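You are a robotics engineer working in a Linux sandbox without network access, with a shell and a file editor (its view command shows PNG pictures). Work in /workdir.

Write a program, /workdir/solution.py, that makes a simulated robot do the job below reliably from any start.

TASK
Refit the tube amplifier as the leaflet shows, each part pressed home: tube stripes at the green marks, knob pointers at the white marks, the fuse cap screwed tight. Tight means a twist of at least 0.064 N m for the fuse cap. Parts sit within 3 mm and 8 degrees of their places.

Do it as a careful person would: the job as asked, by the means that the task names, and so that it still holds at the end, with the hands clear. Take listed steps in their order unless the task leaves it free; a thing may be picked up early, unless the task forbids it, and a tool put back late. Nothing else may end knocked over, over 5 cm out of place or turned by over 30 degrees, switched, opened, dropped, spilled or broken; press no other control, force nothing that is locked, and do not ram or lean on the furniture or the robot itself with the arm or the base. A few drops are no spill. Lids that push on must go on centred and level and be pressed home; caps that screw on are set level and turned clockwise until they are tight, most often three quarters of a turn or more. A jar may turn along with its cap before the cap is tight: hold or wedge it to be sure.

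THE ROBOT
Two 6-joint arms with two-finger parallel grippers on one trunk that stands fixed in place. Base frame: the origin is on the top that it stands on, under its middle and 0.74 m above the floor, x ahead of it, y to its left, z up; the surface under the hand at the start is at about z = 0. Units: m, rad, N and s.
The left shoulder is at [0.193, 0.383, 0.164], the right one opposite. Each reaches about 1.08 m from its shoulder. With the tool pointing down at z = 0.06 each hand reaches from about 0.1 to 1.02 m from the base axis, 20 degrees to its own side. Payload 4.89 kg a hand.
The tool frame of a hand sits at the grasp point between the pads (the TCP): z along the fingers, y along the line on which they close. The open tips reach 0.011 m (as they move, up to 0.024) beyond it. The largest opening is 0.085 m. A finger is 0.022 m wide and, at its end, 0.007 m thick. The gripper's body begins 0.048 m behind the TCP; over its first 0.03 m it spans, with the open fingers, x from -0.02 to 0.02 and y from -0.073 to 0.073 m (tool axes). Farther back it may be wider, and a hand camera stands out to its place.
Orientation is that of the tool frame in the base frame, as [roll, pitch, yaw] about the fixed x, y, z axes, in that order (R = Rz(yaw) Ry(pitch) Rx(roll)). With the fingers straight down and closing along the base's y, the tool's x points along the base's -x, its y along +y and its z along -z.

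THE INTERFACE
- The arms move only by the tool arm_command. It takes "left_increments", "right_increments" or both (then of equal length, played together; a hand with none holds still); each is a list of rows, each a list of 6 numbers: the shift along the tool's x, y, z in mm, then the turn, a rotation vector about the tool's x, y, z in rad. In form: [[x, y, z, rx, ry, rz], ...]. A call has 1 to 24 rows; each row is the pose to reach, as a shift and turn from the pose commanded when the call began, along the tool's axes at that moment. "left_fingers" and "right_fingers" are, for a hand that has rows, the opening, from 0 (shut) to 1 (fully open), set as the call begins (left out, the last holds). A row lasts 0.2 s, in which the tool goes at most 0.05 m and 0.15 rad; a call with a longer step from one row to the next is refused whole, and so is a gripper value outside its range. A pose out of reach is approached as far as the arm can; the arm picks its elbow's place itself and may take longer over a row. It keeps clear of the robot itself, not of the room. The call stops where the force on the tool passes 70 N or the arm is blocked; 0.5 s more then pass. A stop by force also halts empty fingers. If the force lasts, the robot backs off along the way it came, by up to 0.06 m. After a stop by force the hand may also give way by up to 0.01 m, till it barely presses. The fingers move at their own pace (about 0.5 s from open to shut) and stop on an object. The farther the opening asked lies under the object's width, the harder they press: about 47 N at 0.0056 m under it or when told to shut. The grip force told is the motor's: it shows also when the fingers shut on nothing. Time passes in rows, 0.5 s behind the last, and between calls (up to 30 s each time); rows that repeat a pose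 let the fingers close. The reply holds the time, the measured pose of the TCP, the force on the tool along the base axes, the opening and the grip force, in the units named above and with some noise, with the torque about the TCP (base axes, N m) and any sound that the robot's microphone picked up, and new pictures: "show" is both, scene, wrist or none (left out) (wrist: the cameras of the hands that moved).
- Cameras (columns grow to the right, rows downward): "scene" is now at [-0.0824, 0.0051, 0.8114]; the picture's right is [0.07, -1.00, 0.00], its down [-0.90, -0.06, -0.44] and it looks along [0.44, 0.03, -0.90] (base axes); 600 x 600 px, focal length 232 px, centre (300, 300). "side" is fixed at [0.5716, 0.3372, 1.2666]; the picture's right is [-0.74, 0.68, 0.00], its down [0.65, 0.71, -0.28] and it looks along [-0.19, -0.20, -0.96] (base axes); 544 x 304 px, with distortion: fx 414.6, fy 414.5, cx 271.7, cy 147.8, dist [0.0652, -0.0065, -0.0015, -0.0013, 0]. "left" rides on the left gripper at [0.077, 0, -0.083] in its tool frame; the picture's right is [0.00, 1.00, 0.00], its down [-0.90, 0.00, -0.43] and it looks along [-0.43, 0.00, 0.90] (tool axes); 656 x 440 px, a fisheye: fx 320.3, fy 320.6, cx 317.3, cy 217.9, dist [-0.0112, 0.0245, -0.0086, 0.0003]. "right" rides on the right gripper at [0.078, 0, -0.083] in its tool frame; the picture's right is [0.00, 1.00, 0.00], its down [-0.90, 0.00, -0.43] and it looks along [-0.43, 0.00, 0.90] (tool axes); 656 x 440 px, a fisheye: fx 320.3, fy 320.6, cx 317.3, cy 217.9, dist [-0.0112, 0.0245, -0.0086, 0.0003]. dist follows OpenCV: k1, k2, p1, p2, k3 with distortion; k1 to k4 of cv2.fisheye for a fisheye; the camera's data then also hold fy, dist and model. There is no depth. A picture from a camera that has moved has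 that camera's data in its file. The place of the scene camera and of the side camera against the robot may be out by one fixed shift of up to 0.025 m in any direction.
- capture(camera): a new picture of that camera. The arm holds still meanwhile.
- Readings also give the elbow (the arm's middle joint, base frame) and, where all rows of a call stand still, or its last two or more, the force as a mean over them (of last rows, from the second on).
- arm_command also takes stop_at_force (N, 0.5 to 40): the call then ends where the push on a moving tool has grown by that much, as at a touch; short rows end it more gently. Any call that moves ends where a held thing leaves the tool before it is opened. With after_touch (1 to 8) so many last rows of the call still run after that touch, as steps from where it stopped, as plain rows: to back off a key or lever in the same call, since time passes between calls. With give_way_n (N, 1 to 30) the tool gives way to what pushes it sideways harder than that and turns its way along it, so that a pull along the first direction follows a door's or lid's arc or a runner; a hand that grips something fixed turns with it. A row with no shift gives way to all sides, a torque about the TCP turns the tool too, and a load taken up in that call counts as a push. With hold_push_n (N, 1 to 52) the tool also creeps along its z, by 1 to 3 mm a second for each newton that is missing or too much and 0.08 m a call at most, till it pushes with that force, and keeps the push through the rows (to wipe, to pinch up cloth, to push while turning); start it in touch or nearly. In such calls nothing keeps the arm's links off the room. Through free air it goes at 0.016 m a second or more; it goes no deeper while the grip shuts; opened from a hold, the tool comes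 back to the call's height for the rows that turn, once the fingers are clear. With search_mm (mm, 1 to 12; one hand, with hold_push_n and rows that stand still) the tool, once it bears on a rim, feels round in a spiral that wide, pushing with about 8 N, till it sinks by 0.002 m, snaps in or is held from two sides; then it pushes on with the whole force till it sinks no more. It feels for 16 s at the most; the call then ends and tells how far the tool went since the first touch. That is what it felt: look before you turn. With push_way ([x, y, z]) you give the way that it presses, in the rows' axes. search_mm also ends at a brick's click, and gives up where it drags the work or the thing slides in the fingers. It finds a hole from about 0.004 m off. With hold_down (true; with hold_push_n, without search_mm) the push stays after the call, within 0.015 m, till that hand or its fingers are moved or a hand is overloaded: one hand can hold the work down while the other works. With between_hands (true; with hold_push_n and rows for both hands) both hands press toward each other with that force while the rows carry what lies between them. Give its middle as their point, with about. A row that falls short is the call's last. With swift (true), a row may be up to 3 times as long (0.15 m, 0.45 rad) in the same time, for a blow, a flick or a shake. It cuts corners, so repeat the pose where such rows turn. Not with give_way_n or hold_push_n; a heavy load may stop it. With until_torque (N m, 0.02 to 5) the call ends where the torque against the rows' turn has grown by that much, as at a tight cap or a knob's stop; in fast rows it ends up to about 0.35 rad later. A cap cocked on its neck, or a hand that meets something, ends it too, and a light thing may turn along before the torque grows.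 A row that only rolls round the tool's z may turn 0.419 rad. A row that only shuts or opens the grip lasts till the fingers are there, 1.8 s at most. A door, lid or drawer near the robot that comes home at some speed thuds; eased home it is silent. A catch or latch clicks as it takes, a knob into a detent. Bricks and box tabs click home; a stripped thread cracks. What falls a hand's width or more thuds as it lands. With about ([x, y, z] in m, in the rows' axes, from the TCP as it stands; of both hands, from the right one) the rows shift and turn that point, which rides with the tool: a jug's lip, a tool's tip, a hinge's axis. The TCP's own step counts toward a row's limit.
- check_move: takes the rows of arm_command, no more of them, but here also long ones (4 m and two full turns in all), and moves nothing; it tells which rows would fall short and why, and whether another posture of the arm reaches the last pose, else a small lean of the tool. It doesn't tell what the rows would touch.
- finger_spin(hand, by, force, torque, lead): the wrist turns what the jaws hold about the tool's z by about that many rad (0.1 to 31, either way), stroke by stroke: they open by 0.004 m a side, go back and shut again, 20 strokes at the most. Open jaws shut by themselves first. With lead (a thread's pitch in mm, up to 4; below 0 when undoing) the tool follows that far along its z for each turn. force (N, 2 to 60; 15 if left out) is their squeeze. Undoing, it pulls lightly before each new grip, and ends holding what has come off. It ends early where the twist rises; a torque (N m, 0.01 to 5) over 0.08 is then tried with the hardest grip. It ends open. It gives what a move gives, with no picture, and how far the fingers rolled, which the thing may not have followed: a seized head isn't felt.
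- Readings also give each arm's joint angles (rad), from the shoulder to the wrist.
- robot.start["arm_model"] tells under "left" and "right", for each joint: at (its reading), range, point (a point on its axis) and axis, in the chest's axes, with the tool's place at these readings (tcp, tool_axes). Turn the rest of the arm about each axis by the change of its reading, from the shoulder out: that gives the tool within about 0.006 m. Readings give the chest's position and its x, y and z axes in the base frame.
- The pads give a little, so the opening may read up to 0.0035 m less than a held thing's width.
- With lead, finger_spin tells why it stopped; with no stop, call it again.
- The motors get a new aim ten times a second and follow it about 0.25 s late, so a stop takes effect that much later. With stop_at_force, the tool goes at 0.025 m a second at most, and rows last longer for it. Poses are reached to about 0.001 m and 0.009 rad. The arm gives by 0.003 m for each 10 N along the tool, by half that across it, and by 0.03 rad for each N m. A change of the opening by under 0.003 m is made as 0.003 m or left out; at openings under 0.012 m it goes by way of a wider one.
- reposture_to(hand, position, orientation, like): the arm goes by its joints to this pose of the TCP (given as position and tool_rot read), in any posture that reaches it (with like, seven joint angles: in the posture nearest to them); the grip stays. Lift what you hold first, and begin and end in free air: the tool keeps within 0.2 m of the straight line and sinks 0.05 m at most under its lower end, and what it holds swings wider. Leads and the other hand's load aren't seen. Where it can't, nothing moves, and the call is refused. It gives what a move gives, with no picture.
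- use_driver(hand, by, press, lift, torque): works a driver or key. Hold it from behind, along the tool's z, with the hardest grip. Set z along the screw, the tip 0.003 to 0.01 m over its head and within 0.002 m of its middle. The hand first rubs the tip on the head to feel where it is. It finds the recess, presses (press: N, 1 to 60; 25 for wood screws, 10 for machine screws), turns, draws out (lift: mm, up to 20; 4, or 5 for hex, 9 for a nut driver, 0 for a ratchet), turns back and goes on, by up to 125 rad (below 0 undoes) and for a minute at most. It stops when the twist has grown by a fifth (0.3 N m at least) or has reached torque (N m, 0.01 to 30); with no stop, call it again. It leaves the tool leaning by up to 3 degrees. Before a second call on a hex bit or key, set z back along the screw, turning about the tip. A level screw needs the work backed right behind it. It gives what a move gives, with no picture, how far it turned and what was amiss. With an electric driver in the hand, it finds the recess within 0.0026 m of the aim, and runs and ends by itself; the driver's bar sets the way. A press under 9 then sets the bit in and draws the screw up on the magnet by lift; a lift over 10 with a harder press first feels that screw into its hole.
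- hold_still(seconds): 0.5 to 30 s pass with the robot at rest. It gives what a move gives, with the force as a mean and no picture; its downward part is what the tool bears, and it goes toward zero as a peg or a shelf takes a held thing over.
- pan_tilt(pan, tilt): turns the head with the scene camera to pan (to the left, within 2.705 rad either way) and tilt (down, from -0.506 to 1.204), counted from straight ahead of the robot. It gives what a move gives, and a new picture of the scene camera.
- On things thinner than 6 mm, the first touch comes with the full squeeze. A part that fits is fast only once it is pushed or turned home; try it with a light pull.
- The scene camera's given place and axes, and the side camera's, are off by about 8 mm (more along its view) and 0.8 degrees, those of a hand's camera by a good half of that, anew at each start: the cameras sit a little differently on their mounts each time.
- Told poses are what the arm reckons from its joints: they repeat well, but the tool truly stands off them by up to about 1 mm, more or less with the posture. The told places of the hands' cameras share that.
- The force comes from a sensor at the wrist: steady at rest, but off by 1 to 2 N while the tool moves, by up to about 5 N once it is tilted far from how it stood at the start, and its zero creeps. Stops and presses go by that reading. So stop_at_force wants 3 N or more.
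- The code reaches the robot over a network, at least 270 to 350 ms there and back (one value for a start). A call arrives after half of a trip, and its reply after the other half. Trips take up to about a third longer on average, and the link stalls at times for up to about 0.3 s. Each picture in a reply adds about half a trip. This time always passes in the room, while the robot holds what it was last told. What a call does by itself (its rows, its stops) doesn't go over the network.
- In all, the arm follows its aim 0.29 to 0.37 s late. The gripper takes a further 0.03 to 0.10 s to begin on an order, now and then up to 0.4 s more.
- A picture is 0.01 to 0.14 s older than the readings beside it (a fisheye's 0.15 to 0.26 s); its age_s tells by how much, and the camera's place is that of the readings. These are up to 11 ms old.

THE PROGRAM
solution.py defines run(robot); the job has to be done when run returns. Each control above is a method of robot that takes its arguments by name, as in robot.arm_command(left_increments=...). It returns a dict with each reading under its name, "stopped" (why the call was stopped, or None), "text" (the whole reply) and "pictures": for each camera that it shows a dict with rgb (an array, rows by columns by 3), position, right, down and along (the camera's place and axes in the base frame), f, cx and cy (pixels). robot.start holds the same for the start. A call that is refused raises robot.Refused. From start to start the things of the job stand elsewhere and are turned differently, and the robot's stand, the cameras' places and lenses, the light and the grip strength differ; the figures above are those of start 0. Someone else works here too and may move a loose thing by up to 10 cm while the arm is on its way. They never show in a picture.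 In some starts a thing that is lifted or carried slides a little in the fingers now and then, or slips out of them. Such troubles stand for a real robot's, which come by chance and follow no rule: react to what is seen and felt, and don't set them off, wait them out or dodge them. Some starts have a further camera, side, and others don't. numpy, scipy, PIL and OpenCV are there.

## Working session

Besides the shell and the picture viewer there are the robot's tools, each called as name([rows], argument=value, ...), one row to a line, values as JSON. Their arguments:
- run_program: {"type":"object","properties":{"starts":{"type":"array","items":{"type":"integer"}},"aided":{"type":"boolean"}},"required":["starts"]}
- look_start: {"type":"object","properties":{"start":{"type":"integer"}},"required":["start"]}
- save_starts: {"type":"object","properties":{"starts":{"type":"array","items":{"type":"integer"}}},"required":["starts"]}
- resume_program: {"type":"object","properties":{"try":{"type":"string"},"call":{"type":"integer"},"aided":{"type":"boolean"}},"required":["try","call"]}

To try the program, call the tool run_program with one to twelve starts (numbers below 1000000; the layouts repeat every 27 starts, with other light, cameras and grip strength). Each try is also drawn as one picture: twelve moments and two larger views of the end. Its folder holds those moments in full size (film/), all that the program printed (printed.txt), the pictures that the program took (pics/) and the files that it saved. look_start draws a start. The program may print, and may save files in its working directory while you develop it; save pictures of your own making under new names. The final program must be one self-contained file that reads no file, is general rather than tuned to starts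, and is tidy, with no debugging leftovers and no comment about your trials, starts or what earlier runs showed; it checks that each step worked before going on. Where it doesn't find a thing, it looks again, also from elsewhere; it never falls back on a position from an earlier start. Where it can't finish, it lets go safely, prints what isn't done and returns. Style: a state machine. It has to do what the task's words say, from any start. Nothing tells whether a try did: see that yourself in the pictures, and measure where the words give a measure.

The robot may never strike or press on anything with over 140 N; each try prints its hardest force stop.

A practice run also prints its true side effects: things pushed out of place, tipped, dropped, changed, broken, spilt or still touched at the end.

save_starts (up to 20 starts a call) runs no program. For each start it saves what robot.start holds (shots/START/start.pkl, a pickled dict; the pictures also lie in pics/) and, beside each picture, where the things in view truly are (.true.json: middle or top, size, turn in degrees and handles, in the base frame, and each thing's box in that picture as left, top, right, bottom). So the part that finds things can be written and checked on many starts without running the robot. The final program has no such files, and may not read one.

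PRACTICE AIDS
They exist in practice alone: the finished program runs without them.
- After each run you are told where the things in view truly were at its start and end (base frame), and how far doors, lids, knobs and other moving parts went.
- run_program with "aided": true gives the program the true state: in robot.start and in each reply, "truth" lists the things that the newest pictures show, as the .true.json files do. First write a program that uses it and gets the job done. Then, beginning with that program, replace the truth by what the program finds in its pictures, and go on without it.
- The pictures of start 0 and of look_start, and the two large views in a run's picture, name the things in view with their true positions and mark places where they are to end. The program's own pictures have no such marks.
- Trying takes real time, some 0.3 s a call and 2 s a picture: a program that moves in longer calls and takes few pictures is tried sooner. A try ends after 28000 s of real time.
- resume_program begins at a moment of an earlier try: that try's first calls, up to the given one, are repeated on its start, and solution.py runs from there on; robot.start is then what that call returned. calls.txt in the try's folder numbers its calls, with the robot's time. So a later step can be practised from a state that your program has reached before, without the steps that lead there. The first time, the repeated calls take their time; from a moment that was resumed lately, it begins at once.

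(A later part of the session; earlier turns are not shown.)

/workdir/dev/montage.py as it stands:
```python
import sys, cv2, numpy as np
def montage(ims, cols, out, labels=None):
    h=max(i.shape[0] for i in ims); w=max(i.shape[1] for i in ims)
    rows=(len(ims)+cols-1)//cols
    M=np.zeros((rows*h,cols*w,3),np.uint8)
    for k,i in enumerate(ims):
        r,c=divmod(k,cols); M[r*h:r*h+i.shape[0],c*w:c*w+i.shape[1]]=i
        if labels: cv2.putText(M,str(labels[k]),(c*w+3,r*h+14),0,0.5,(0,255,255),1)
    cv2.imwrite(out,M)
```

```bash
cd /workdir && cat src/f_fit.py src/g_find.py
```

```text
# ---------------------------------------------------------------- fitting a part's shape to pictures

HOLE_CONTRAST = 0.3


def spun(vectors, angles):
    """Vectors of the xz plane, turned about z."""
    return vectors[..., :1] * level(angles) + vectors[..., 2:] * Z


def unhidden(shape, points, viewer):
    """Which points of a shape's skin the shape itself doesn't hide; all in the shape's own axes."""
    towards = points[:, None] + unit(viewer - points)[:, None] * np.arange(4, 60, 4)[:, None] * MM
    return (np.hypot(towards[..., 0], towards[..., 1]) > shape.radius_at(towards[..., 2]) - 1.5 * MM).all(1)


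def edges(shape, viewer):
    """The edges of a shape as seen from a point of its xz plane: places, the ways out across them, the colours inside."""
    corners, slopes, normals = shape.corners, shape.slopes, shape.normals
    found = []
    for k, colour in enumerate(shape.colours):
        count = int((shape.heights[k + 1] - shape.heights[k]) / (3 * MM))
        if colour and count:
            stations = np.linspace(corners[k], corners[k + 1], 2 * count + 1)[1::2]
            cosine = (stations[:, 0] - normals[k, 2] / normals[k, 0] * (viewer[2] - stations[:, 2])) / (viewer[0] + 1e-9)
            stations, angles = stations[np.abs(cosine) < 1], np.arccos(cosine[np.abs(cosine) < 1])
            for side in (angles, -angles):
                found += [(p, n, colour) for p, n in zip(spun(stations, side), spun(normals[k], side))]
        if k and shape.radii[k] > 0:
            before = shape.colours[k - 1]
            angles = np.linspace(0, 2 * np.pi, max(12, int(shape.radii[k] * 2 / MM)), endpoint=False)
            rim = spun(corners[k], angles)
            rays = unit(viewer - rim)
            lower, upper = ((spun(normals[j], angles) * rays).sum(-1) > 0.03 for j in (k - 1, k))
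            across = unit(np.cross(level(angles + np.pi / 2), rays))
            for inside, shown, outward in ((before, lower & ~(upper & (before == colour)), slopes[k - 1]), (colour, upper & ~lower, -slopes[k])):
                ways = across * np.sign((across * spun(outward, angles)).sum(-1, keepdims=True))
                found += [(p, n, inside) for p, n in zip(rim[shown], ways[shown]) if inside]
    points, ways, colours = (np.array(column) for column in zip(*found))
    seen = unhidden(shape, points, viewer)
    return points[seen], ways[seen], colours[seen]


def spots(shape, viewer):
    """Places on the faces of a shape that have its telling colour and are turned to the viewer."""
    angles = np.linspace(0, 2 * np.pi, 12, endpoint=False)
    found = [np.zeros((0, 3))]
    for k in np.flatnonzero(np.array(shape.colours) == shape.telling):
        for share in (0.45, 0.75):
            ring = spun(shape.corners[k] + share * (shape.corners[k + 1] - shape.corners[k]), angles)
            found.append(ring[(spun(shape.normals[k], angles) * unit(viewer - ring)).sum(-1) > 0.25])
    points = np.vstack(found)
    return points[unhidden(shape, points, viewer)]


class Evidence:
    """How well one view bears out poses of a part that lie near its present one."""

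    def __init__(self, view, part, in_sight):
        axes = frame_about(part.axis, view.place - part.middle)
        viewer = (view.place - part.middle) @ axes
        visible = lambda local: view.shows(part.middle + local @ axes.T) & in_sight(part.middle + local @ axes.T, view.place)
        points, ways, colours = edges(part.shape, viewer)
        seen, faces = visible(points), spots(part.shape, viewer)
        self.view, self.points, self.colours = view, points[seen] @ axes.T, colours[seen]
        self.telling, self.spots = part.shape.telling, faces[visible(faces)] @ axes.T
        places = part.middle + self.points
        self.ways = unit(view.pixel(places + 0.1 * MM * ways[seen] @ axes.T) - view.pixel(places))
        self.pixel_size = np.linalg.norm(part.middle - view.place) / view.focal[0]
        self.share = seen.mean()
        self.weight = self.share * (MM / self.pixel_size) ** 2

    def edge_scores(self, middles, turns, blur):
        """Each edge counts for its contrast, and for having the right colour inside and not outside."""
        view = self.view
        pixels = view.pixel(middles[:, None] + self.points @ turns)
        total = 0.0
        for reach in (max(1.0, 0.4 * blur / self.pixel_size), max(2.0, blur / self.pixel_size)):
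            inside, outside = pixels - reach * self.ways, pixels + reach * self.ways
            contrast = np.linalg.norm((view.read(view.tint, inside) - view.read(view.tint, outside)) / (0.12, 0.12, 0.4), axis=-1)
            total = total + (contrast / (1 + contrast)).sum(1)
            for colour in set(self.colours):
                image, chosen = view.likeness(colour), self.colours == colour
                total = total + (view.read(image, inside[:, chosen]) - 0.8 * view.read(image, outside[:, chosen])).sum(1)
        return total / (4 * len(self.points))

    def spot_likeness(self, middles, turns):
        return self.view.sample(self.view.likeness(self.telling), middles[:, None] + self.spots @ turns)


def always(points, eye):
    return np.ones(len(points), bool)


def narrow_down(score, offsets, spread, rounds, count=120):
    """Sample offsets around these, keep the best and sample again more narrowly.  Returns them, the spread and the score."""
    random = np.random.default_rng(rounds)
    for _ in range(rounds):
        trials = offsets + random.normal(size=(count, len(offsets))) @ spread.T
        scores = score(trials)
        best = np.argsort(-scores)[:count // 8]
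        offsets = trials[best].mean(0)
        spread = np.linalg.cholesky(np.cov(trials[best].T) + 0.12 * spread @ spread.T)
    return offsets, spread, float(scores[best].mean())


def fit(part, views, poses, spread, doubt, in_sight=always, stages=(2, 3, 4)):
    """The pose of a part that agrees best with the views.

    poses gives middles and axes for rows of offsets from the present pose, spread is how widely to sample these
    at first, and doubt the offsets that cost a hundredth of the score."""
    def score(trials):
        middles, axes = poses(trials)
        turns = Rotation.from_rotvec(np.cross(axes, part.axis)).as_matrix()
        blur = min(np.linalg.norm(middles.std(0)), 0.7 * part.shape.radius)
        edge_score = np.average([e.edge_scores(middles, turns, blur) for e in evidence], 0, [e.weight for e in evidence])
        likeness = np.hstack([e.spot_likeness(middles, turns) for e in evidence])
        spot_score = 0.15 * (likeness - 0.5).sum(1) / (likeness.shape[1] + 1)
        return edge_score + spot_score - 0.01 * ((trials / doubt) ** 2).sum(1)

    offsets, spread = np.zeros(len(spread)), np.diag(np.array(spread, float))
    views = [view for view in views if view.shows(np.array([part.at(0.0), part.middle, part.at(part.shape.length)])).any()]
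    views = sorted(views, key=lambda view: np.linalg.norm(view.place - part.middle))[:6]
    for rounds in stages:
        evidence = [Evidence(view, part, in_sight) for view in views]
        evidence = sorted((e for e in evidence if e.share > 0.2), key=lambda e: -e.weight)[:4]
        if not evidence:
            return replace(part, score=0.0)
        offsets, spread, best = narrow_down(score, offsets, spread, rounds)
        middle, axis = poses(offsets[None])
        part, views = replace(part, middle=middle[0], axis=axis[0], score=best), [e.view for e in evidence]
    return part


def fit_resting(part, views, floor, reach, in_sight=always, lean=0.01):
    """Fit a part that lies or leans on a level floor."""
    start, rise = part.middle, np.arcsin(part.axis[2])

    def poses(offsets):
        rises = (rise + offsets[:, 3])[:, None]
        axes = level(heading(part.axis) + offsets[:, 2]) * np.cos(rises) + Z * np.sin(rises)
        return np.c_[start[:2] + offsets[:, :2], floor + part.shape.support(rises[:, 0])], axes

    return fit(part, views, poses, (reach, reach, 25 * reach, lean), (0.03, 0.03, 1.0, 3 * lean), in_sight)


def fit_upright(part, views, reach, in_sight=always):
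    """Fit the place of a part whose height and axis are known."""
    def poses(offsets):
        return part.middle + np.c_[offsets, np.zeros(len(offsets))], np.tile(part.axis, (len(offsets), 1))

    return fit(part, views, poses, (reach, reach), (3 * reach, 3 * reach), in_sight)


def fit_held(part, tool, views, reach):
    """Fit a part between the pads of a tool with these axes.  They leave it free to shift and turn along them."""
    def poses(offsets):
        return part.middle + offsets[:, :3] @ tool.T, Rotation.from_rotvec(offsets[:, 3:] @ tool.T[:2]).apply(part.axis)

    swing = reach / max(part.shape.length, 0.05)
    spread = np.array([reach, 0.5 * MM, reach, 0.01, 1.5 * swing])
    return fit(part, views, poses, spread, 2 * spread, stages=(3, 4, 5))


def fit_plate(views, colour, corners, frame, reach, swing):
    """The frame in which a flat four-cornered face of this colour stands, and how well its edges show."""
    corners, share = np.array(corners) * MM, np.linspace(0.05, 0.95, 10)[:, None]
    sides = np.roll(corners, -1, 0) - corners
    edge = np.vstack([corner + share * side for corner, side in zip(corners, sides)])
    inward = np.repeat(unit(np.roll(sides, -1, 0)), len(share), 0)

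    def score(trials):
        blur = np.clip(1.5 * trials[:, :2].std(0).max(), 2 * MM, 0.08)
        turns = Rotation.from_rotvec((frame.angle + trials[:, 2:]) * Z).as_matrix().transpose(0, 2, 1)
        total, seen = 0.0, 0.0
        for depth in (blur, 0.4 * blur):
            inside, outside = (frame.origin + (trials * (1, 1, 0))[:, None] + (edge + d * inward) @ turns for d in (depth, -depth))
            for view in views:
                a, b, image = view.pixel(inside), view.pixel(outside), view.likeness(colour)
                both = view.read(view.open_pixels, a) * view.read(view.open_pixels, b)
                total, seen = total + (both * (view.read(image, a) - view.read(image, b))).sum(1), seen + both.sum(1)
        return total / (seen.max() + 1)

    views = sorted(views, key=lambda view: -view.shows(frame(edge)).sum())[:8]
    offsets, _, best = narrow_down(score, np.zeros(3), np.diag([reach, reach, swing]), 11, 200)
    return Frame(frame.origin + offsets * (1, 1, 0), frame.angle + offsets[2]), best


def find_mark(part, view, in_sight=always):
    """The way that a tube's white stripe or a knob's dark pointer faces, and how clearly the view shows it."""
    shape, axes = part.shape, frame_about(part.axis, view.place - part.middle)
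    angles = np.radians(np.arange(-200, 201))
    if part.kind == "knob":
        line, sign = np.linspace([4.5 * MM, 0, shape.length / 2], [9.5 * MM, 0, shape.length / 2], 8), -1
    else:
        base = shape.colours.index("glass")
        line, sign = np.linspace(shape.corners[base - 1] + 2.5 * MM * Z, shape.corners[base] - 2.5 * MM * Z, 8), 1
    points = part.middle + spun(line[:, None], angles) @ axes.T
    seen = view.shows(points) & in_sight(points.reshape(-1, 3), view.place).reshape(8, -1)
    if part.kind != "knob":
        seen &= (level(angles) @ axes.T * unit(view.place - points)).sum(-1) > 0.12
    light = np.ma.masked_array(sign * view.sample(view.tint, points)[..., 1:].sum(-1), ~seen | (seen.sum(0) < 3))
    profile = np.ma.median(light, 0).filled(np.nan)
    mean = np.convolve(profile, np.ones(9) / 9, "same")
    rise = np.nan_to_num(mean[20:-20] - np.maximum(mean[4:-36], mean[36:-4]))
    best = 20 + rise.argmax()
    window = slice(best - 16, best + 17)
    excess = np.nan_to_num(profile[window] - mean[best] + 0.7 * rise.max()).clip(1e-9)
    return axes @ level(np.average(angles[window], weights=excess)), float(rise.max())


def top_evidence(part, view, in_sight=always):
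    """Above zero where the end of a can or capacitor that the view shows confirms its axis, below where it reverses it.

    The top of a can has a small hole and its foot is wide open; only the foot of a capacitor is blue."""
    side = np.sign((view.place - part.middle) @ part.axis)
    end = part.middle + side * part.shape.length / 2 * part.axis
    circle = level(np.linspace(0, 2 * np.pi, 24, endpoint=False)) @ frame_about(part.axis).T
    slant = side * unit(view.place - end) @ part.axis
    if slant < 0.3 or not (view.shows(end + 9 * MM * circle) & in_sight(end + 9 * MM * circle, view.place)).all():
        return 0.0
    if part.kind == "capacitor":
        return side * slant * (1 - 2 * view.sample(view.likeness("blue"), end + 5 * MM * circle).mean())
    middles = end + np.array(list(product(np.arange(-2, 2.1, 0.5), repeat=2))) @ frame_about(part.axis, view.place - end).T[:2] * MM
    rings = view.sample(view.tint, middles[:, None, None] + np.array([3.5, 6.5, 10.5, 13.5])[:, None, None] * MM * circle)
    inner, rim, outer = np.median(np.linalg.norm(np.diff(rings, axis=1) / (0.1, 0.1, 0.3), axis=-1), -1).T
    return side * slant * np.tanh(2 * ((rim - (inner + outer) / 2).max() - HOLE_CONTRAST))


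# ---------------------------------------------------------------- finding things on the table

RACK_Z, RACK_HALF, RACK_PITCH = 0.02, 100, 0.066
LEAFLET_HALF, LEAFLET_DEPTH, LEAFLET_HEIGHT = 211, 150, 275
MAP_STEP = 2 * MM


def summits(values, least, apart, count):
    """The indices of the highest summits of a map, so many pixels apart."""
    values, found = values.astype(np.float32), []
    while len(found) < count and values.max() > least:
        found.append(np.unravel_index(values.argmax(), values.shape))
        cv2.circle(values, (int(found[-1][1]), int(found[-1][0])), int(apart), 0.0, -1)
    return found


class TableMap:
    """What the views show on a level plane over the table, where these solids don't hide it."""

    def __init__(self, views, z, solids=()):
        self.points = table_points(z, MAP_STEP)
        self.sights = []
        for view in views:
            near = np.linalg.norm((self.points - view.place)[..., :2], axis=-1) < 1.2 * (view.place[2] - z)
            pixels = view.pixel(self.points[near])
            seen = view.read(view.without(view.open_pixels, [solid.skin() for solid in solids]), pixels) > 0.99
            near[near] = seen
            weight = (view.place[2] - z) ** 4 / ((self.points[near] - view.place) ** 2).sum(-1) ** 3
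            self.sights.append((view, near, pixels[seen], weight))
        self.colours = {}

    @cached_property
    def covered(self):
        """One where no view sees the ground, zero where some view does or none looks."""
        least = np.full(self.points.shape[:2], 2, np.float32)
        for view, where, pixels, _ in self.sights:
            least[where] = np.minimum(least[where], view.read(cv2.blur(0.15 / (0.15 + view.ground), (3, 3)), pixels))
        return np.where(least > 1.5, 0, least)

    def colour(self, name):
        if name not in self.colours:
            total, weights = np.zeros((2,) + self.points.shape[:2], np.float32)
            for view, where, pixels, weight in self.sights:
                total[where] += weight * view.read(view.likeness(name), pixels)
                weights[where] += weight
            self.colours[name] = total / (weights + 1e-6)
        return self.colours[name]

    def response(self, shape, axis, floor):
        """How well each place would suit a part with this axis: covered under it, bare around it, and of its colours."""
        z = self.points[0, 0, 2] - floor - shape.support(np.arcsin(axis[2]))
        patch = grid(z * Z, X, Y, *[shape.length / 2 * np.hypot(axis[0], axis[1]) + shape.radius + 10 * MM] * 2, MAP_STEP)
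        height = patch @ axis
        inside = np.linalg.norm(patch - height[..., None] * axis, axis=-1) < shape.radius_at(height)
        apart = ndimage.distance_transform_edt(~inside)
        stretch = np.searchsorted(shape.heights, height) - 1
        zones = {name: inside & np.isin(stretch, [k for k, c in enumerate(shape.colours) if c == name])
                 for name in set(shape.colours) - {None, "dome"}}
        zones = {name: zone for name, zone in zones.items() if zone.any()}
        solid, ring = sum(zones.values()), (apart > 1) & (apart < 4.5)
        total = cv2.filter2D(self.covered, -1, solid / solid.sum() - ring / ring.sum())
        return total + sum(cv2.filter2D(self.colour(name), -1, zone / zone.sum()) for name, zone in zones.items()) / len(zones)

    def guesses(self, kind, axes, floor, allowed, count):
        """The likeliest poses of a part of this kind, the best first."""
        shape = SHAPES[kind]
        responses = np.array([self.response(shape, axis, floor) for axis in axes])
        indices = summits(responses.max(0) * allowed, 0.4, 1.6 * shape.radius / MAP_STEP, count)
        return [Part(kind, at_height(self.points[index], floor + shape.support(np.arcsin(axis[2]))), axis)
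                for index in indices for axis in [axes[responses[:, index[0], index[1]].argmax()]]]


def cap_guesses(views, allowed, count):
    """The likeliest places of a standing fuse cap: a red dot in a black ring."""
    shape = SHAPES["fuse cap"]
    table = TableMap(views, shape.length)
    radius = np.linalg.norm(grid(np.zeros(3), X, Y, 16 * MM, 16 * MM, MAP_STEP), axis=-1) / MM
    dot, ring, around = (zone / zone.sum() for zone in (radius < 4.5, (radius > 6) & (radius < 10), radius > 10))
    response = cv2.filter2D(table.colour("red"), -1, dot - 2 * around) + 0.5 * cv2.filter2D(table.colour("black"), -1, ring)
    return [Part("fuse cap", at_height(table.points[index], shape.length / 2), Z) for index in summits(response * allowed, 0.3, 10, count)]


def lying_axes(kind, rise):
    angles = np.radians(np.arange(0, 360 if kind in TUBES or rise else 180, 12.0))
    return level(angles) * np.cos(rise) + Z * np.sin(rise)


def find_table(views):
    """Masks of the map: the whole table top, and where it is bare."""
    bare = cv2.blur(np.minimum(TableMap(views, 0.0).colour("table"), 1), (5, 5)) > 0.45
    patches = ndimage.label(cv2.morphologyEx(bare.astype(np.uint8), cv2.MORPH_OPEN, np.ones((15, 15))))[0]
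    sizes = np.bincount(patches.ravel())
    large = (patches > 0) & (sizes[patches] > 0.03 * sizes[1:].max())
    corners = cv2.boxPoints(cv2.minAreaRect(cv2.findNonZero(large.astype(np.uint8))))
    top = cv2.fillConvexPoly(np.zeros(bare.shape, np.uint8), corners.astype(np.int32), 1)
    return cv2.erode(top, np.ones((21, 21))) > 0, bare


def read_map(mask, point):
    column, row = np.round((point - TABLE.middle + TABLE.half)[:2] / MAP_STEP).astype(int)
    return 0 <= row < mask.shape[0] and 0 <= column < mask.shape[1] and mask[row, column]


def find_rack(views):
    table = TableMap(views, RACK_Z)
    wood = cv2.blur(np.minimum(table.colour("wood"), 1), (int(2 * RACK_HALF * MM / MAP_STEP),) * 2, borderType=cv2.BORDER_CONSTANT)
    guess = Frame(at_height(table.points[np.unravel_index(wood.argmax(), wood.shape)], 0.0), 0.0)
    corners = [(x * RACK_HALF, y * RACK_HALF, RACK_Z / MM) for x, y in ((-1, -1), (1, -1), (1, 1), (-1, 1))]
    return fit_plate(views, "wood", corners, guess, 0.015, 0.35)


def find_leaflet(views, amplifier):
    corners = [(0, -LEAFLET_HALF, 0), (0, LEAFLET_HALF, 0), (LEAFLET_DEPTH, LEAFLET_HALF, LEAFLET_HEIGHT),
               (LEAFLET_DEPTH, -LEAFLET_HALF, LEAFLET_HEIGHT)]
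    guesses = [Frame(amplifier([behind, 0, 0]), amplifier.angle) for behind in (0.14, 0.24)]
    return max((fit_plate(views, "paper", corners, guess, 0.05, 0.1) for guess in guesses), key=lambda found: found[1])
```

```bash
cd /workdir && cat src/h_bench.py src/i_room.py
```

```text
# ---------------------------------------------------------------- the bench

LYING = TUBES + ("capacitor", "shield can")
LEAST_SCORE = {"brown tube": 0.35, "black tube": 0.39, "red tube": 0.37, "capacitor": 0.45, "shield can": 0.37,
               "fuse": 0.1, "fuse cap": 0.38, "knob": 0.37}
LEAST_SCORE_IN_RACK = {"brown tube": 0.29, "black tube": 0.19, "red tube": 0.28}
RACK_FLOOR = {"fuse": 0.004, **dict.fromkeys(TUBES, 0.006)}


def standing(kind, place, floor):
    return Part(kind, at_height(place, floor + SHAPES[kind].length / 2), Z)


class Bench:
    """Where the fixtures stand, and which parts lie loose or are fitted."""

    def __init__(self, amplifier):
        self.amplifier, self.rack, self.leaflet = amplifier, None, None
        self.top = self.bare = None
        self.loose, self.fitted, self.mistakes = [], [], []

    def large_solids(self):
        amplifier, leaflet = self.amplifier, self.leaflet
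        lean = np.arctan2(LEAFLET_DEPTH, LEAFLET_HEIGHT)
        board = Box(leaflet(np.array([LEAFLET_DEPTH / 2 + 4, 0, LEAFLET_HEIGHT / 2]) * MM), turn(Z, leaflet.angle) @ turn(Y, lean),
                    np.array([5, LEAFLET_HALF, np.hypot(LEAFLET_DEPTH, LEAFLET_HEIGHT) / 2 + 4]) * MM)
        back = leaflet.box((LEAFLET_DEPTH / 2, -LEAFLET_HALF, 0), (LEAFLET_DEPTH + 50, LEAFLET_HALF + 5, LEAFLET_HEIGHT / 2))
        transformers = [amplifier.box((48, side * 97, 57), (102, side * 163, 117)) for side in (-1, 1)]
        return [amplifier.box((-117, -166, 0), (108, 166, 57)), board, back] + transformers

    def rack_solid(self):
        return self.rack.box((-RACK_HALF, -RACK_HALF, 0), (RACK_HALF, RACK_HALF, RACK_Z / MM))

    def fittings(self):
        """The sockets, clamps, shafts and the fuse holder."""
        sizes = {"brown tube": (17, SOCKET_Z), "black tube": (17, SOCKET_Z), "red tube": (17, SOCKET_Z),
                 "capacitor": (18, CLAMP_Z), "fuse": (8.5, HOLDER_Z), "knob": (5, SHAFT_Z)}
        return [Cylinder(self.amplifier([x * MM, y * MM, DECK_Z]), self.amplifier([x * MM, y * MM, top]), radius * MM)
                for kind, (radius, top) in sizes.items() for x, y in SEATS[kind]]

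    def fitted_parts(self):
        return [standing(kind, self.amplifier([x * MM, y * MM, 0]), HOME_Z[kind]) for kind, (x, y) in self.fitted]

    def solids(self, leave_out=None):
        parts = [solid for part in self.loose + self.fitted_parts() if part is not leave_out for solid in part.solids()]
        return self.large_solids() + [self.rack_solid()] + self.fittings() + POST + parts

    def in_sight(self, points, eye, others=()):
        """Which points no fixture hides from the eye."""
        sight_lines = points[:, None] + unit(eye - points)[:, None] * np.geomspace(2 * MM, 0.16, 16)[:, None]
        return np.all([solid.distance(sight_lines).min(1) > 0 for solid in [*self.large_solids(), self.rack_solid(), *others]], 0)

    def sight_of(self, part):
        """A test like in_sight for the points of a loose part, which the other parts may hide as well."""
        others = [solid for thing in self.loose + self.fitted_parts() if thing is not part and gap(thing.middle, part.middle) < 0.2
                  for solid in thing.solids()]
        return lambda points, eye: self.in_sight(points, eye, others)

    def in_rack(self, part):
        return part.is_upright and np.abs(self.rack.local(part.middle)[:2]).max() < RACK_HALF * MM and part.kind in RACK_FLOOR

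    def free_holes(self):
        holes = [self.rack([x * RACK_PITCH, y * RACK_PITCH, 0]) for x, y in product((-1, 0, 1), repeat=2)]
        return [hole for hole in holes if all(gap(hole, part.middle) > 0.02 for part in self.loose)]

    def seat(self, kind, z):
        """The point at this height over the next free seat of a kind."""
        x, y = SEATS[kind][sum(fitted == kind for fitted, _ in self.fitted)]
        return self.amplifier([x * MM, y * MM, z])

    def missing(self, kind):
        return len(SEATS[kind]) - sum(part.kind == kind for part in self.loose + self.fitted_parts())

    def merit(self, part):
        """By how much a fit is better than it has to be."""
        return part.score - (LEAST_SCORE_IN_RACK if part.kind in TUBES and self.in_rack(part) else LEAST_SCORE)[part.kind]

    def is_possible(self, part):
        """Whether a part is over the table and in nothing else."""
        core = np.array([part.at(share * part.shape.length) for share in (0.3, 0.5, 0.7)])
        return read_map(self.top, part.middle) and all(solid.distance(core).min() > 0.4 * part.shape.radius for solid in self.solids())

    def refutations(self, part):
        """How often a closer look has shown that there is no such part at this place."""
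        return sum(wrong.kind == part.kind and gap(wrong.middle, part.middle) < 0.01 for wrong in self.mistakes)

    def accept(self, candidates):
        """Add the best of these fits, as far as parts of their kinds are missing."""
        for part in sorted(candidates, key=lambda part: self.refutations(part) - self.merit(part)):
            if self.merit(part) > 0 and self.missing(part.kind) and self.is_possible(part):
                self.loose.append(part)

    def find_in_rack(self, views):
        """Add the tubes and the fuse that stand in the rack's holes."""
        self.accept([fit_upright(standing(kind, hole, RACK_FLOOR[kind]), views, MM, self.in_sight)
                     for hole in self.free_holes() for kind in TUBES if self.missing(kind)])
        holes = self.free_holes()
        if self.missing("fuse") and holes:
            table = TableMap(views, RACK_Z)
            wood = [table.colour("wood")[np.linalg.norm((table.points - hole)[..., :2], axis=-1) < 9 * MM].mean() for hole in holes]
            self.loose.append(standing("fuse", holes[np.argmax(wood)], RACK_FLOOR["fuse"]))

    def unclaimed(self, table):
        """The places of a map that lie over the table top and in nothing known."""
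        return self.top & np.all([solid.distance(table.points) > 4 * MM for solid in self.solids()], 0)

    def find_flat(self, views, table, spare):
        """Add parts that stand or lie flat on the table, from so many more guesses than there are parts missing."""
        allowed, fits = self.unclaimed(table), []
        for kind in filter(self.missing, SEATS):
            count = self.missing(kind) + spare
            if kind in LYING:
                guesses = table.guesses(kind, lying_axes(kind, SHAPES[kind].resting_rise), 0.0, allowed, count)
                fits += [fit_resting(guess, views, 0.0, 4 * MM, self.in_sight) for guess in guesses]
            elif kind != "fuse":
                guesses = table.guesses(kind, [Z], 0.0, allowed, count) if kind == "knob" else cap_guesses(views, allowed, count)
                fits += [fit_upright(guess, views, 3 * MM, self.in_sight) for guess in guesses]
        self.accept(fits)

    def find_leaning(self, views):
        table = TableMap(views, 0.028, self.large_solids())
        allowed = self.unclaimed(table)
        self.accept([fit_resting(guess, views, 0.0, 5 * MM, self.in_sight, lean=0.2)
                     for kind in filter(self.missing, LYING) for rise in (-0.7, -0.3, 0.3, 0.7)
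                     for guess in table.guesses(kind, lying_axes(kind, rise), 0.0, allowed, 2)])

    def refit(self, part, views, reach):
        """A loose part, fitted anew to these views."""
        if part.is_upright:
            return fit_upright(part, views, reach, self.sight_of(part))
        return fit_resting(part, views, 0.0, reach, self.sight_of(part), lean=0.01 + 0.2 * abs(part.axis[2]))

    def survey(self, views):
        """Find the rack, the leaflet and all loose parts anew."""
        self.rack, self.leaflet = find_rack(views)[0], find_leaflet(views, self.amplifier)[0]
        self.top, self.bare = find_table(views)
        self.loose = []
        self.find_in_rack(views)
        table = TableMap(views, 0.015, self.large_solids())
        for spare in (2, 6):
            self.find_flat(views, table, spare)
        if any(map(self.missing, LYING)):
            self.find_leaning(views)


# ---------------------------------------------------------------- room to move

REST_POSTURES = [np.array([pan, lift, elbow, lift + elbow, np.pi / 2, 0.0])
                 for pan, lift, elbow in ((-0.9, -0.25, 1.65), (-1.7, -0.1, 1.5), (-2.8, 0.15, 1.35))]
TRAVEL_MARGIN, LINK_MARGIN, SELF_MARGIN = 0.022, 0.008, 0.005


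class Obstacles:
    def __init__(self, solids):
        self.solids = solids
        skins = [solid.skin() for solid in solids]
        self.low = np.array([skin.min(0) for skin in skins]) - 2 * MM
        self.high = np.array([skin.max(0) for skin in skins]) + 2 * MM

    def distances(self, points, enough):
        """How far each point is from the nearest solid, or enough if it is farther."""
        flat = points.reshape(-1, 3).T.copy()
        distances = np.full(flat.shape[1], float(enough))
        low, high = self.low - enough, self.high + enough
        for k in np.flatnonzero(((flat.min(1) < high) & (flat.max(1) > low)).all(1)):
            near = ((flat > low[k, :, None]) & (flat < high[k, :, None])).all(0)
            if near.any():
                distances[near] = np.minimum(distances[near], self.solids[k].distance(flat.T[near]))
        return distances.reshape(points.shape[:-1])

    def room(self, points, enough):
        return self.distances(points, enough).min()

    def link_room(self, hand, joints, enough):
        """For rows of joint angles, how near the arm's links above the shoulder come, less their margin."""
        rooms = [self.distances(np.linspace(end, start, count, endpoint=k > 0), enough + radius + LINK_MARGIN).min(0) - radius - LINK_MARGIN
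                 for k, ((start, end, radius), count) in enumerate(zip(forward(hand, joints)[2], (7, 4, 10, 4, 4, 4)))]
        return np.min(rooms, 0)


def carried_points(opening, load=None):
    """Points of the gripper and its load, in tool axes."""
    return np.vstack([hand_points(round(opening / MM), 20)] + [solid.skin(3) for solid in (load.solids() if load else [])])


def self_room(hand, joints):
    """For rows of joint angles, how near the wrist and the gripper come to the arm's own upper arm and shoulder."""
    tcps, axes, links = forward(hand, joints)
    balls = [(hand_points(round(WIDEST / MM), 45) @ axes.transpose(0, 2, 1) + tcps[:, None], 0.0)]
    balls += [(np.linspace(start, end, 4, axis=1), radius) for start, end, radius in links[3:6]]
    room = np.inf
    for (points, thickness), (start, end, radius) in product(balls, (links[0], links[6], links[7])):
        along, offsets = (end - start)[:, None], points - start[:, None]
        share = np.clip((offsets * along).sum(-1, keepdims=True) / (along ** 2).sum(-1, keepdims=True), 0, 1)
        room = np.minimum(room, np.linalg.norm(offsets - share * along, axis=-1).min(1) - radius - thickness)
    return room


def sweep(start, end, step):
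    """Rows of joint angles on the straight line between two postures."""
    return np.linspace(start, end, int(np.abs((end - start) * (1, 1, 1, 0.6, 0.6, 0.3)).max() / step) + 2)


def find_route(hand, start, goal, points, obstacles):
    """Waypoints in joint space that keep the arm and these points of its tool clear, or None."""
    def room(joints):
        tcps, axes, _ = forward(hand, joints)
        tool = obstacles.distances(tcps[:, None] + points @ axes.transpose(0, 2, 1), TRAVEL_MARGIN).min(1)
        return np.min([tool, obstacles.link_room(hand, joints, TRAVEL_MARGIN), self_room(hand, joints) + TRAVEL_MARGIN - SELF_MARGIN], 0)

    def is_clear(*waypoints):
        joints = np.vstack([sweep(a, b, 0.04) for a, b in zip(waypoints, waypoints[1:])])
        needed = [end_room - 2 * MM + 0.02 * np.abs(joints - end)[:, :4].max(1) for end, end_room in zip((start, goal), ends)]
        needed = np.minimum(np.minimum(*needed), TRAVEL_MARGIN - 2 * MM)
        return all((room(joints[rows]) >= needed[rows]).all() for rows in (slice(None, None, 5), slice(None)))

    def raised(joints, z):
        pose = poses_at(hand, joints)[0]
        lifted = pose.shifted(max(z - pose.position[2], 0) * Z).joints
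        return joints if lifted is None else lifted

    ends = room(np.array([start, goal]))
    for z in (0.0, 0.16, 0.24, 0.32, 0.4):
        first, last = raised(start, z), raised(goal, z)
        for waypoints in ([start, first, goal], [start, last, goal], [start, first, last, goal]):
            if is_clear(*waypoints):
                return waypoints
    first, last = (next(raised(end, z) for z in (0.32, 0.24, 0.16, 0.0) if not z or is_clear(end, raised(end, z))) for end in (start, goal))
    random = np.random.default_rng(0)
    for spread in np.linspace(0.1, 0.9, 200):
        via = np.clip(first + (last - first) * random.random(6) + spread * random.normal(size=6) * (1, 1, 1, 0.5, 0.5, 1), *JOINT_RANGE.T)
        if is_clear(via, via) and is_clear(first, via) and is_clear(via, last):
            return [start, first, via, last, goal]
    return None
```

```bash
cd /workdir && cat src/j_plan.py; cat dev/ed.py; cat dev/lib.py; free -m; ps aux --sort=-rss | head -8 | cut -c1-200
```

```text
# ---------------------------------------------------------------- planning

# How far over a part's foot the TCP lies when the part hangs from the fingers, and where they may take it from the side.
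TOP_GRIP = {"brown tube": 0.084, "black tube": 0.088, "red tube": 0.068, "capacitor": 0.062, "shield can": 0.077,
            "fuse": 0.0435, "fuse cap": 0.0355, "knob": 0.03}
SIDE_GRIPS = {"brown tube": (25, 45, 70), "black tube": (42, 34, 26, 50, 58, 66, 74, 82), "red tube": (22, 30, 38, 46, 54),
              "capacitor": (16, 10, 22, 30, 38, 46, 52), "shield can": (28, 20, 12, 36, 46, 56, 68)}
MARK_HEADING = {"knob": 0.0, **dict.fromkeys(TUBES, np.pi)}
STRIPE_IN_VIEW = np.radians(50)
SPARES = (16 * MM, 11 * MM, 7 * MM)
RELEASE_SPARE, APPROACH, STAND_OFF = 7 * MM, 0.04, 0.06
ROOMY, TIGHT, DETOUR = 6 * MM, 1.2 * MM, 5.0
MEETING_PLACES = np.array([(0.31, 0.0, 0.31), (0.27, 0.0, 0.33), (0.35, 0.0, 0.35)])
FLOOR = Frame(np.zeros(3), 0.0).box((-1000, -1500, -100), (1500, 1500, -3))
UNSURVEYED = [Frame(np.zeros(3), 0.0).box(*corners) for corners in (((280, -700, 0), (900, 700, 190)), ((610, -700, 0), (900, 700, 280)))]


def cheapest(options, extra_cost):
    """Of pairs (cost, option), the option that costs least once its extra cost is added, and that total."""
    best, least = None, np.inf
    for cost, option in sorted(options, key=lambda pair: pair[0]):
        if cost >= least:
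            break
        total = cost + extra_cost(option)
        if total < least:
            best, least = option, total
    return best, least


def crowding(obstacles, *poses):
    """What it costs to bring a gripper so near to the obstacles; infinite where it would touch them."""
    for pitch, pose in product((20, 7), poses):
        if obstacles.room(pose.points(pitch), TIGHT) < TIGHT:
            return np.inf
    return 3 * (1 - min(obstacles.room(pose.points(7), ROOMY) for pose in poses) / ROOMY) ** 2


def hangs(load):
    """Whether a load points out of the fingers, foot first."""
    return load.axis[2] < -0.9


def stripe_in_view(load):
    return load.mark is not None and abs(heading(load.mark)) < STRIPE_IN_VIEW


def top_grip(hand, part, toward, spare=0.0, tilt=0.0):
    """A grip along a part's axis, with the camera on the side toward this direction."""
    pose = Pose(hand, part.at(TOP_GRIP[part.kind]), frame_about(-part.axis, toward) @ turn(Y, tilt))
    return replace(pose, opening=grip_width(part.relative(pose)) + spare)


def side_grip(hand, part, way):
    """A grip across a part near its foot, with the fingers pointing this way and the camera beyond the foot."""
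    pose = Pose(hand, part.at(SIDE_GRIPS[part.kind][0] * MM), frame_about(way, -part.axis)).backed(6 * MM)
    return replace(pose, opening=grip_width(part.relative(pose)) + SPARES[0])


def carrying(hand, load, part, way):
    """The pose that holds a load where this part is.  The camera of a hanging load, or else the fingers, point this way."""
    axes = frame_about(part.axis, way) @ frame_about(load.axis, X if hangs(load) else Z).T
    return Pose(hand, part.middle - axes @ load.middle, axes, grip_width(load))


def placing(hand, load, foot, angle):
    """The pose that holds a load upright with its foot at this point and its mark, or else the camera, toward this heading."""
    axes = turn(Z, angle) @ frame_about(load.axis, X if load.mark is None else load.mark).T
    return Pose(hand, foot - axes @ load.at(0.0), axes, grip_width(load))


def following(pose, before, after):
    """A pose that was planned for a part, carried along to where the part is now."""
    swing = Rotation.from_rotvec(np.cross(before.axis, after.axis)).as_matrix()
    return replace(pose, position=after.middle + swing @ (pose.position - before.middle), axes=swing @ pose.axes)


def top_grips(part):
    """Ways to grip a standing part, each with its cost."""
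    best = np.pi if part.mark is None else heading(part.mark) + np.pi - MARK_HEADING[part.kind]
    return [(0.4 * abs(off) + 0.4 * rank + 5 * abs(tilt), top_grip(hand, part, level(best + off), spare, tilt))
            for hand, off, (rank, spare), tilt in product(HANDS, np.radians(np.arange(-180, 180, 10)), enumerate(SPARES), (0, 0.17, -0.17, 0.35, -0.35))]


def side_grips(part):
    """Ways to grip a lying part, each with its cost.  The camera is best on the side of the foot."""
    grips = []
    for (order, height), flip, tilt, lean in product(enumerate(SIDE_GRIPS[part.kind]), (0, 1), np.radians([0, 15, -15, 30, -30, 45, -45]),
                                                     np.radians([0, 7, -7, 14, -14])):
        pose = Pose(None, part.at(height * MM), turn(part.axis, lean) @ facing(heading(part.axis) + flip * np.pi, tilt))
        width = grip_width(part.relative(pose.backed(0.01)))
        for rank, spare in enumerate(SPARES):
            lowest = pose(np.array(list(product((-11 * MM, 11 * MM), (width + spare) / 2 * np.array([-1, 1]) + (-7 * MM, 7 * MM), [finger_reach(width)]))))
            depth = max(6 * MM, (3.2 * MM - lowest[:, 2].min()) / -pose.axes[2, 2])
            if depth < 17.5 * MM:
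                cost = 0.1 * order + 0.8 * flip + abs(tilt) + 3 * abs(lean) + 0.4 * rank
                grips += [(cost, replace(pose.backed(depth), hand=hand, opening=width + spare)) for hand in HANDS]
    return grips


def can_take_over(load):
    """Whether a grip from the side leaves the other hand room at the part's top."""
    holder, taker = Pose(None, np.zeros(3), np.eye(3), grip_width(load) + RELEASE_SPARE), top_grip(None, load, Z, SPARES[0])
    return crowding(Obstacles(holder.boxes()), taker, taker.backed(APPROACH)) < 1


class Planner:
    """Chooses poses for the hands that the arms can reach and that keep clear of what is on the bench."""

    def __init__(self, bench):
        self.bench, self.out_of_reach = bench, []
        self.resting = {hand: [Obstacles(link_solids(hand, joints) + poses_at(hand, joints)[0].boxes()) for joints in REST_POSTURES] for hand in HANDS}

    def solids(self, leave_out=None):
        if self.bench.rack is None:
            return UNSURVEYED + POST + [FLOOR]
        return self.bench.solids(leave_out) + [FLOOR, self.bench.amplifier.box((450, -1500, 0), (600, 1500, 1500))]

    def obstacles(self, leave_out=None):
        return Obstacles(self.solids(leave_out))

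    def clear_rests(self, *poses):
        """The rest postures in which the other arm keeps clear of these poses."""
        hand, joints = poses[0].hand, np.array([pose.joints for pose in poses])
        points = np.array([pose.points(20) for pose in poses])
        return (posture for posture, arm in zip(REST_POSTURES, self.resting[other(hand)])
                if min(arm.room(points, 1.0), arm.link_room(hand, joints, 1.0).min()) > TRAVEL_MARGIN)

    def can_reach(self, obstacles, *poses):
        if any(pose.joints is None for pose in poses):
            return False
        hand, joints = poses[0].hand, np.array([pose.joints for pose in poses])
        return (all(failed.hand != hand or np.abs(joints - failed.joints).max(1).min() > 0.25 for failed in self.out_of_reach)
                and self_room(hand, joints).min() > SELF_MARGIN and obstacles.link_room(hand, joints, ROOMY).min() > 0
                and any(True for _ in self.clear_rests(*poses)))

    def cost(self, obstacles, *poses):
        """What it costs to go to these poses of one hand; infinite where it can't."""
        if poses[0].joints is None:
            return np.inf
        cost = crowding(obstacles, *poses)
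        if cost == np.inf or not self.can_reach(obstacles, *poses, poses[-1].shifted(0.05 * Z)):
            return np.inf
        return cost + max(0.0, 1.5 * (poses[0].position * MIRROR[poses[0].hand])[1])

    def lifted(self, pose, load):
        """The lowest pose over this one from which the hand can travel."""
        obstacles, points = self.obstacles(), carried_points(pose.opening, load)
        for _ in range(12):
            higher = pose.shifted(0.02 * Z)
            if obstacles.room(pose(points), 1.5 * TRAVEL_MARGIN) > TRAVEL_MARGIN or higher.joints is None:
                break
            pose = higher
        return pose

    def viewpoint(self, part, angle, tilt, in_sight):
        """A pose from which a camera looks closely at a part, about toward this heading, or None."""
        obstacles, options = self.obstacles(), []
        for hand, off, distance, steeper in product(HANDS, np.radians(np.arange(-180, 180, 20)), (0.18, 0.22, 0.27, 0.33), (0.0, 0.25)):
            axes = facing(angle + off, tilt + steeper)
            pose = Pose(hand, part.middle - axes @ (CAMERA_PLACE + distance * CAMERA_AXES[:, 2]), axes)
            options.append((abs(off) + 6 * distance + steeper, pose))
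        targets = np.array([part.at(share * part.shape.length) for share in (0.2, 0.5, 0.8)]) + 0.5 * part.shape.radius * Z

        def extra_cost(pose):
            if obstacles.room(pose.points(20), 0.016) < 0.015:
                return np.inf
            return self.cost(obstacles, pose) + 2 * (1 - in_sight(targets, pose(CAMERA_PLACE)).mean())

        return cheapest(options, extra_cost)[0]

    def overview(self, hand, load):
        """A pose from which the camera sees the amplifier's landmarks past the load, or None."""
        obstacles, amplifier, options = self.obstacles(), self.bench.amplifier, []
        side = 0.6 * amplifier.local(self.bench.seat(load.kind, 0.0))[1]
        for x, off in product((-0.02, 0.03, 0.08), np.radians([0, 25, -25, 50, -50])):
            pose = Pose(hand, amplifier([x, side, 0.2]), facing(amplifier.angle + off, 0.15), grip_width(load))
            options.append((abs(off) + 10 * x, self.lifted(pose, load)))
        return cheapest(options, lambda pose: self.cost(obstacles, pose))[0]

    def grip(self, part, leave_out):
        """The best grip on a loose part, or None, and its cost.  A grip that doesn't lead on to the seat costs a detour."""
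        obstacles = self.obstacles(leave_out)

        def extra_cost(pose):
            cost, load = self.cost(obstacles, pose, pose.backed(APPROACH / 2), pose.backed(APPROACH)), part.relative(pose)
            if cost == np.inf or (self.seating(pose.hand, load, obstacles) if hangs(load) else can_take_over(load)):
                return cost
            return cost + DETOUR

        return cheapest(top_grips(part) if part.is_upright else side_grips(part), extra_cost)

    def seating_cost(self, hand, load, angle, obstacles):
        pose = placing(hand, load, self.bench.seat(load.kind, RELEASE_Z[load.kind]), angle).opened(RELEASE_SPARE)
        return self.cost(obstacles, pose, pose.shifted(0.05 * Z))

    def seating(self, hand, load, obstacles):
        """The headings for placing a load on its seat, or an empty list.  A cap has several, through which it turns clockwise."""
        ahead = self.bench.amplifier.angle
        if load.kind == "fuse cap":
            angles = ahead - np.radians(np.arange(0, 360, 5))
            free = np.tile([self.seating_cost(hand, load, angle, obstacles) < 1.5 for angle in angles], 2)
            runs = ndimage.find_objects(ndimage.label(free)[0])
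            longest = max(runs, key=lambda run: min(free[run].sum(), 20) + np.cos(angles[run[0].start % 72] - ahead - np.pi), default=slice(0))
            return list(np.tile(angles, 2)[longest][:24]) if free[longest].sum() > 3 else []
        if load.mark is None:
            options = [(0.5 * abs(off), ahead + np.pi + off) for off in np.radians(np.arange(-180, 180, 10))]
        else:
            options = [(0.0, ahead + MARK_HEADING[load.kind])] if load.kind == "knob" or stripe_in_view(load) else []
        best = cheapest(options, lambda angle: self.seating_cost(hand, load, angle, obstacles))[0]
        return [] if best is None else [best]

    def meeting(self, hand, load):
        """The pose in which a hand holds its load out and the one in which the other hand would take it, or None.

        The hands form a V: the part slants up toward the one at its top, and the other points down at its side."""
        obstacles, toward = self.obstacles(), MIRROR[hand][1] * (-Y if hangs(load) else Y)
        axis, way = unit(toward + Z), unit(toward - Z)
        for place in MEETING_PLACES:
            part = Part(load.kind, place - load.shape.length / 2 * axis, axis)
            holding = carrying(hand, load, part, way)
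            taking = side_grip(other(hand), part, way) if hangs(load) else top_grip(other(hand), part, way, SPARES[0])
            if all(self.can_reach(obstacles, pose, pose.backed(STAND_OFF)) and crowding(obstacles, pose) == 0 for pose in (holding, taking)):
                return holding, taking
        return None

    def taking(self, holder, part, toward):
        """The grip on the top of a part that the holder holds out, with the camera as near to this side as there is room for."""
        obstacles = Obstacles(holder.opened(RELEASE_SPARE).boxes() + link_solids(holder.hand, holder.joints))
        best = top_grip(other(holder.hand), part, toward, SPARES[0])
        options = [(abs(off), best.rolled(off)) for off in np.radians(np.arange(-180, 180, 10))]

        def extra_cost(pose):
            way = [pose.backed(share * STAND_OFF) for share in (0, 0.5, 1)]
            return crowding(obstacles, *way) if self.can_reach(obstacles, *way) else np.inf

        return cheapest(options, extra_cost)[0]

    def setting_down(self, hand, load):
        """A pose that puts a load in a free hole of the rack or on a bare patch of the table, or None."""
        bench, obstacles, shape = self.bench, self.obstacles(), load.shape
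        if hangs(load) and load.kind in RACK_FLOOR:
            places = [(0.0, standing(load.kind, hole, RACK_FLOOR[load.kind]).middle) for hole in bench.free_holes()]
        else:
            points = table_points(0.02, MAP_STEP)[::12, ::12]
            bare = (ndimage.distance_transform_edt(bench.bare & bench.top) * MAP_STEP)[::12, ::12]
            room = np.minimum(Obstacles(bench.solids()).distances(points, 0.12), bare + 0.03)
            height = shape.length / 2 if hangs(load) else shape.support(shape.resting_rise)
            places = [(20 * (0.12 - clear) + 2 * gap(point, (0.35, 0)), at_height(point, height))
                      for point, clear in zip(points.reshape(-1, 3), room.ravel()) if clear > shape.length / 2 + 0.02]
        options = []
        for (cost, middle), angle in product(sorted(places, key=lambda pair: pair[0])[:150], np.radians(np.arange(-180, 180, 45))):
            axis = Z if hangs(load) else turn(np.cross(level(angle), Z), shape.resting_rise) @ level(angle)
            options.append((cost + 0.1 * abs(angle), carrying(hand, load, Part(load.kind, middle, axis), -level(angle) if hangs(load) else -Z)))
        return cheapest(options, lambda pose: self.cost(obstacles, pose.opened(SPARES[0]), pose.opened(SPARES[0]).backed(APPROACH)))[0]

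    def nudge(self, part):
        """The first and last pose of shut fingers that push a lying part lengthwise to where it can be gripped, and the part there."""
        obstacles = self.obstacles(part)
        body = np.vstack([solid.skin() for solid in part.solids()])
        for distance, skew, end in product(np.arange(0.02, 0.17, 0.02), np.radians([0, 6, -6, 14, -14, 22, -22]), (-1, 1)):
            way = level(heading(end * part.axis) + skew)
            passed = body + np.linspace(0, distance, 9)[:, None, None] * way
            pushed = replace(part, middle=part.middle + distance * way)
            if obstacles.room(passed[passed[..., 2] > 2 * MM], MM) < -3 * MM or not read_map(self.bench.top, pushed.middle):
                continue
            behind = at_height(part.middle - (part.shape.length / 2 + 0.019) * way, 8 * MM)
            options = [(2 * abs(lean) + abs(rake), Pose(hand, behind, turn(np.cross(Z, way), rake) @ facing(heading(way) + side, lean), 0.0).backed(finger_reach(0.0)))
                       for hand, side, lean, rake in product(HANDS, (np.pi / 2, -np.pi / 2), np.radians(np.arange(-30, 31, 6)), np.radians([0, -15, -30]))]
            stroke = lambda first: [first.shifted(share * (distance + 0.01) * way) for share in np.linspace(0, 1, 5)]
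            first = cheapest(options, lambda pose: self.cost(obstacles, *stroke(pose)))[0]
            if first and self.grip(pushed, part)[0]:
                return first, stroke(first)[-1], pushed
        return None
def sub(f,a,b):
    f=f if '/' in f else '/workdir/src/'+[x for x in __import__('os').listdir('/workdir/src') if x.startswith(f)][0]
    s=open(f).read(); assert s.count(a)==1,(f,s.count(a),a); open(f,'w').write(s.replace(a,b))
import glob,pickle,json,os,sys,time
sys.path.insert(0,'/workdir/dev')
from montage import montage
for _f in sorted(glob.glob('/workdir/src/*.py')): exec(compile(open(_f).read(),_f,'exec'))
def truth(s):
    T={}
    for f in glob.glob(f'/workdir/shots/{s%27}/pics/*.true.json'):
        for t in json.load(open(f))['things']: T[(t['name'],tuple(t['centre']))]=t
    return list(T.values())
def show(ims,cols,out='/workdir/v/a.png',labels=None,scale=1):
    ims=[np.clip(i,0,255).astype(np.uint8) for i in ims]
    ims=[np.dstack([i]*3) if i.ndim==2 else i[:,:,::-1] for i in ims]
    if scale!=1: ims=[cv2.resize(i,None,fx=scale,fy=scale,interpolation=cv2.INTER_AREA if scale<1 else cv2.INTER_CUBIC) for i in ims]
    montage(ims,cols,out,labels)
def mkview(cam,hand,pic,rd):
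    J={h:np.delete(rd[h+'_joint angles'],2) for h in HANDS}
    def P(h):
        if h+'_tool_rot' in rd: return Pose(h,np.array(rd[h+'_position'],float),Rotation.from_euler('xyz',rd[h+'_tool_rot']).as_matrix(),rd[h+'_grip_width'])
        p=poses_at(h,J[h])[0]; return replace(p,position=np.array(rd.get(h+'_position',p.position),float))
    v=View(cam,pic,P(hand),POST+link_solids('left',J['left'])+link_solids('right',J['right']),P(other(hand))); v.hand=hand; v.rd=rd; return v
def scan(s):
    """calibrated survey views of layout s -> views, amp frame"""
    if 1<=s<=4: raw=[(x[0],x[4],{x[0]+'_position':x[1],'left_joint angles':x[5],'right_joint angles':x[6]}) for x in pickle.load(open(f'/workdir/runs/007_start{s}/scan.pkl','rb'))]
    else: raw=[(x[1],x[2],x[3]) for x in pickle.load(open(f'/workdir/runs/01{2 if s<16 else 4}_start{s}/shots.pkl','rb'))]
    C=pickle.load(open(f'/workdir/dev/cache/cal{s}.pkl','rb')); cams={h:Camera(C[h][0]) for h in HANDS}
    V=[mkview(cams[h],h,pic,rd) for h,pic,rd in raw]
    for h in HANDS: cams[h].table_tint=table_tint([v for v in V if v.hand==h])
    return V,Frame(C['right'][1],C['right'][2]),cams
def shots(run,s):
    S=pickle.load(open(glob.glob(f'/workdir/runs/{run}*/shots.pkl')[0],'rb')); out=[]; cams=scan(s)[2]
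    for t,h,pic,rd,m in S:
        cams[h].mount=m; v=mkview(cams[h],h,pic,rd); v.tag=t; out.append(v)
    return out
def crop(v,p,r=90,im=None):
    u=v.pixel(np.array(p,float)).astype(int); im=np.pad(v.rgb if im is None else im,((300,300),(300,300),(0,0))); return im[u[1]+300-r:u[1]+300+r,u[0]+300-r:u[0]+300+r]
def overlay(v,part,r=90,k=2,gain=1.3):
    u0=v.pixel(part.middle).astype(int); im=cv2.resize(np.clip(crop(v,part.middle,r)*gain,0,255).astype(np.uint8),None,fx=k,fy=k,interpolation=cv2.INTER_CUBIC)
    A=frame_about(part.axis,v.place-part.middle); P=edges(part.shape,(v.place-part.middle)@A)[0]@A.T+part.middle
    for u,ok in zip(v.pixel(P),v.shows(P)):
        q=np.round((u-u0+r+0.5)*k-0.5).astype(int)
        if 0<=q.min() and q.max()<2*r*k: im[q[1]:q[1]+2,q[0]:q[0]+2]=(0,255,0) if ok else (255,0,255)
    return im
NAME={'brown based tube':'brown tube','black based tube':'black tube','red based tube':'red tube','blue capacitor':'capacitor','shield can':'shield can','pointer knob':'knob','cartridge fuse':'fuse'}
np.set_printoptions(suppress=True,linewidth=170)
def bench(s):
    a,r,l,P,t,u=pickle.load(open(f'/workdir/dev/cache/bench{s}.pkl','rb')); b=Bench(Frame(**a)); b.rack,b.leaflet,b.top,b.bare=Frame(**r),Frame(**l),t,u; b.loose=[Part(**p) for p in P]; return b
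def nearest(V,p):
    return min([v for v in V if v.shows(np.array([p],float))[0]],key=lambda v:np.linalg.norm(v.place-p))
               total        used        free      shared  buff/cache   available
Mem:            3984         290        3785          13          65        3694
Swap:              0           0           0
USER       PID %CPU %MEM    VSZ   RSS TTY      STAT START   TIME COMMAND
root         1  0.2  0.3  65472 13484 ?        S<Ll 15:22   0:40 /process_api --firecracker-init --addr 0.0.0.0:2024 --max-ws-buffer-size 32768 --block-local-connections --log-vsock-port 5002 --contro
agent      446  0.0  0.1   5980  4996 ?        Ss   15:22   0:00 bash /dev/fd/3
agent     4221  0.0  0.1   5260  4244 ?        S    18:33   0:00 sh -c while true; do (date +%T; ps -eo rss,pcpu,args --sort=-rss | head -14 | cut -c1-100) >> /workdir/v/mon.txt; sleep 30; done
agent     5124  0.0  0.1   7112  4232 ?        R    19:11   0:00 ps aux --sort=-rss
agent     5016  0.0  0.0   7696  3440 ?        S    19:10   0:00 sleep 30
agent     5126  0.0  0.0   7696  3300 ?        S    19:11   0:00 cut -c1-200
```

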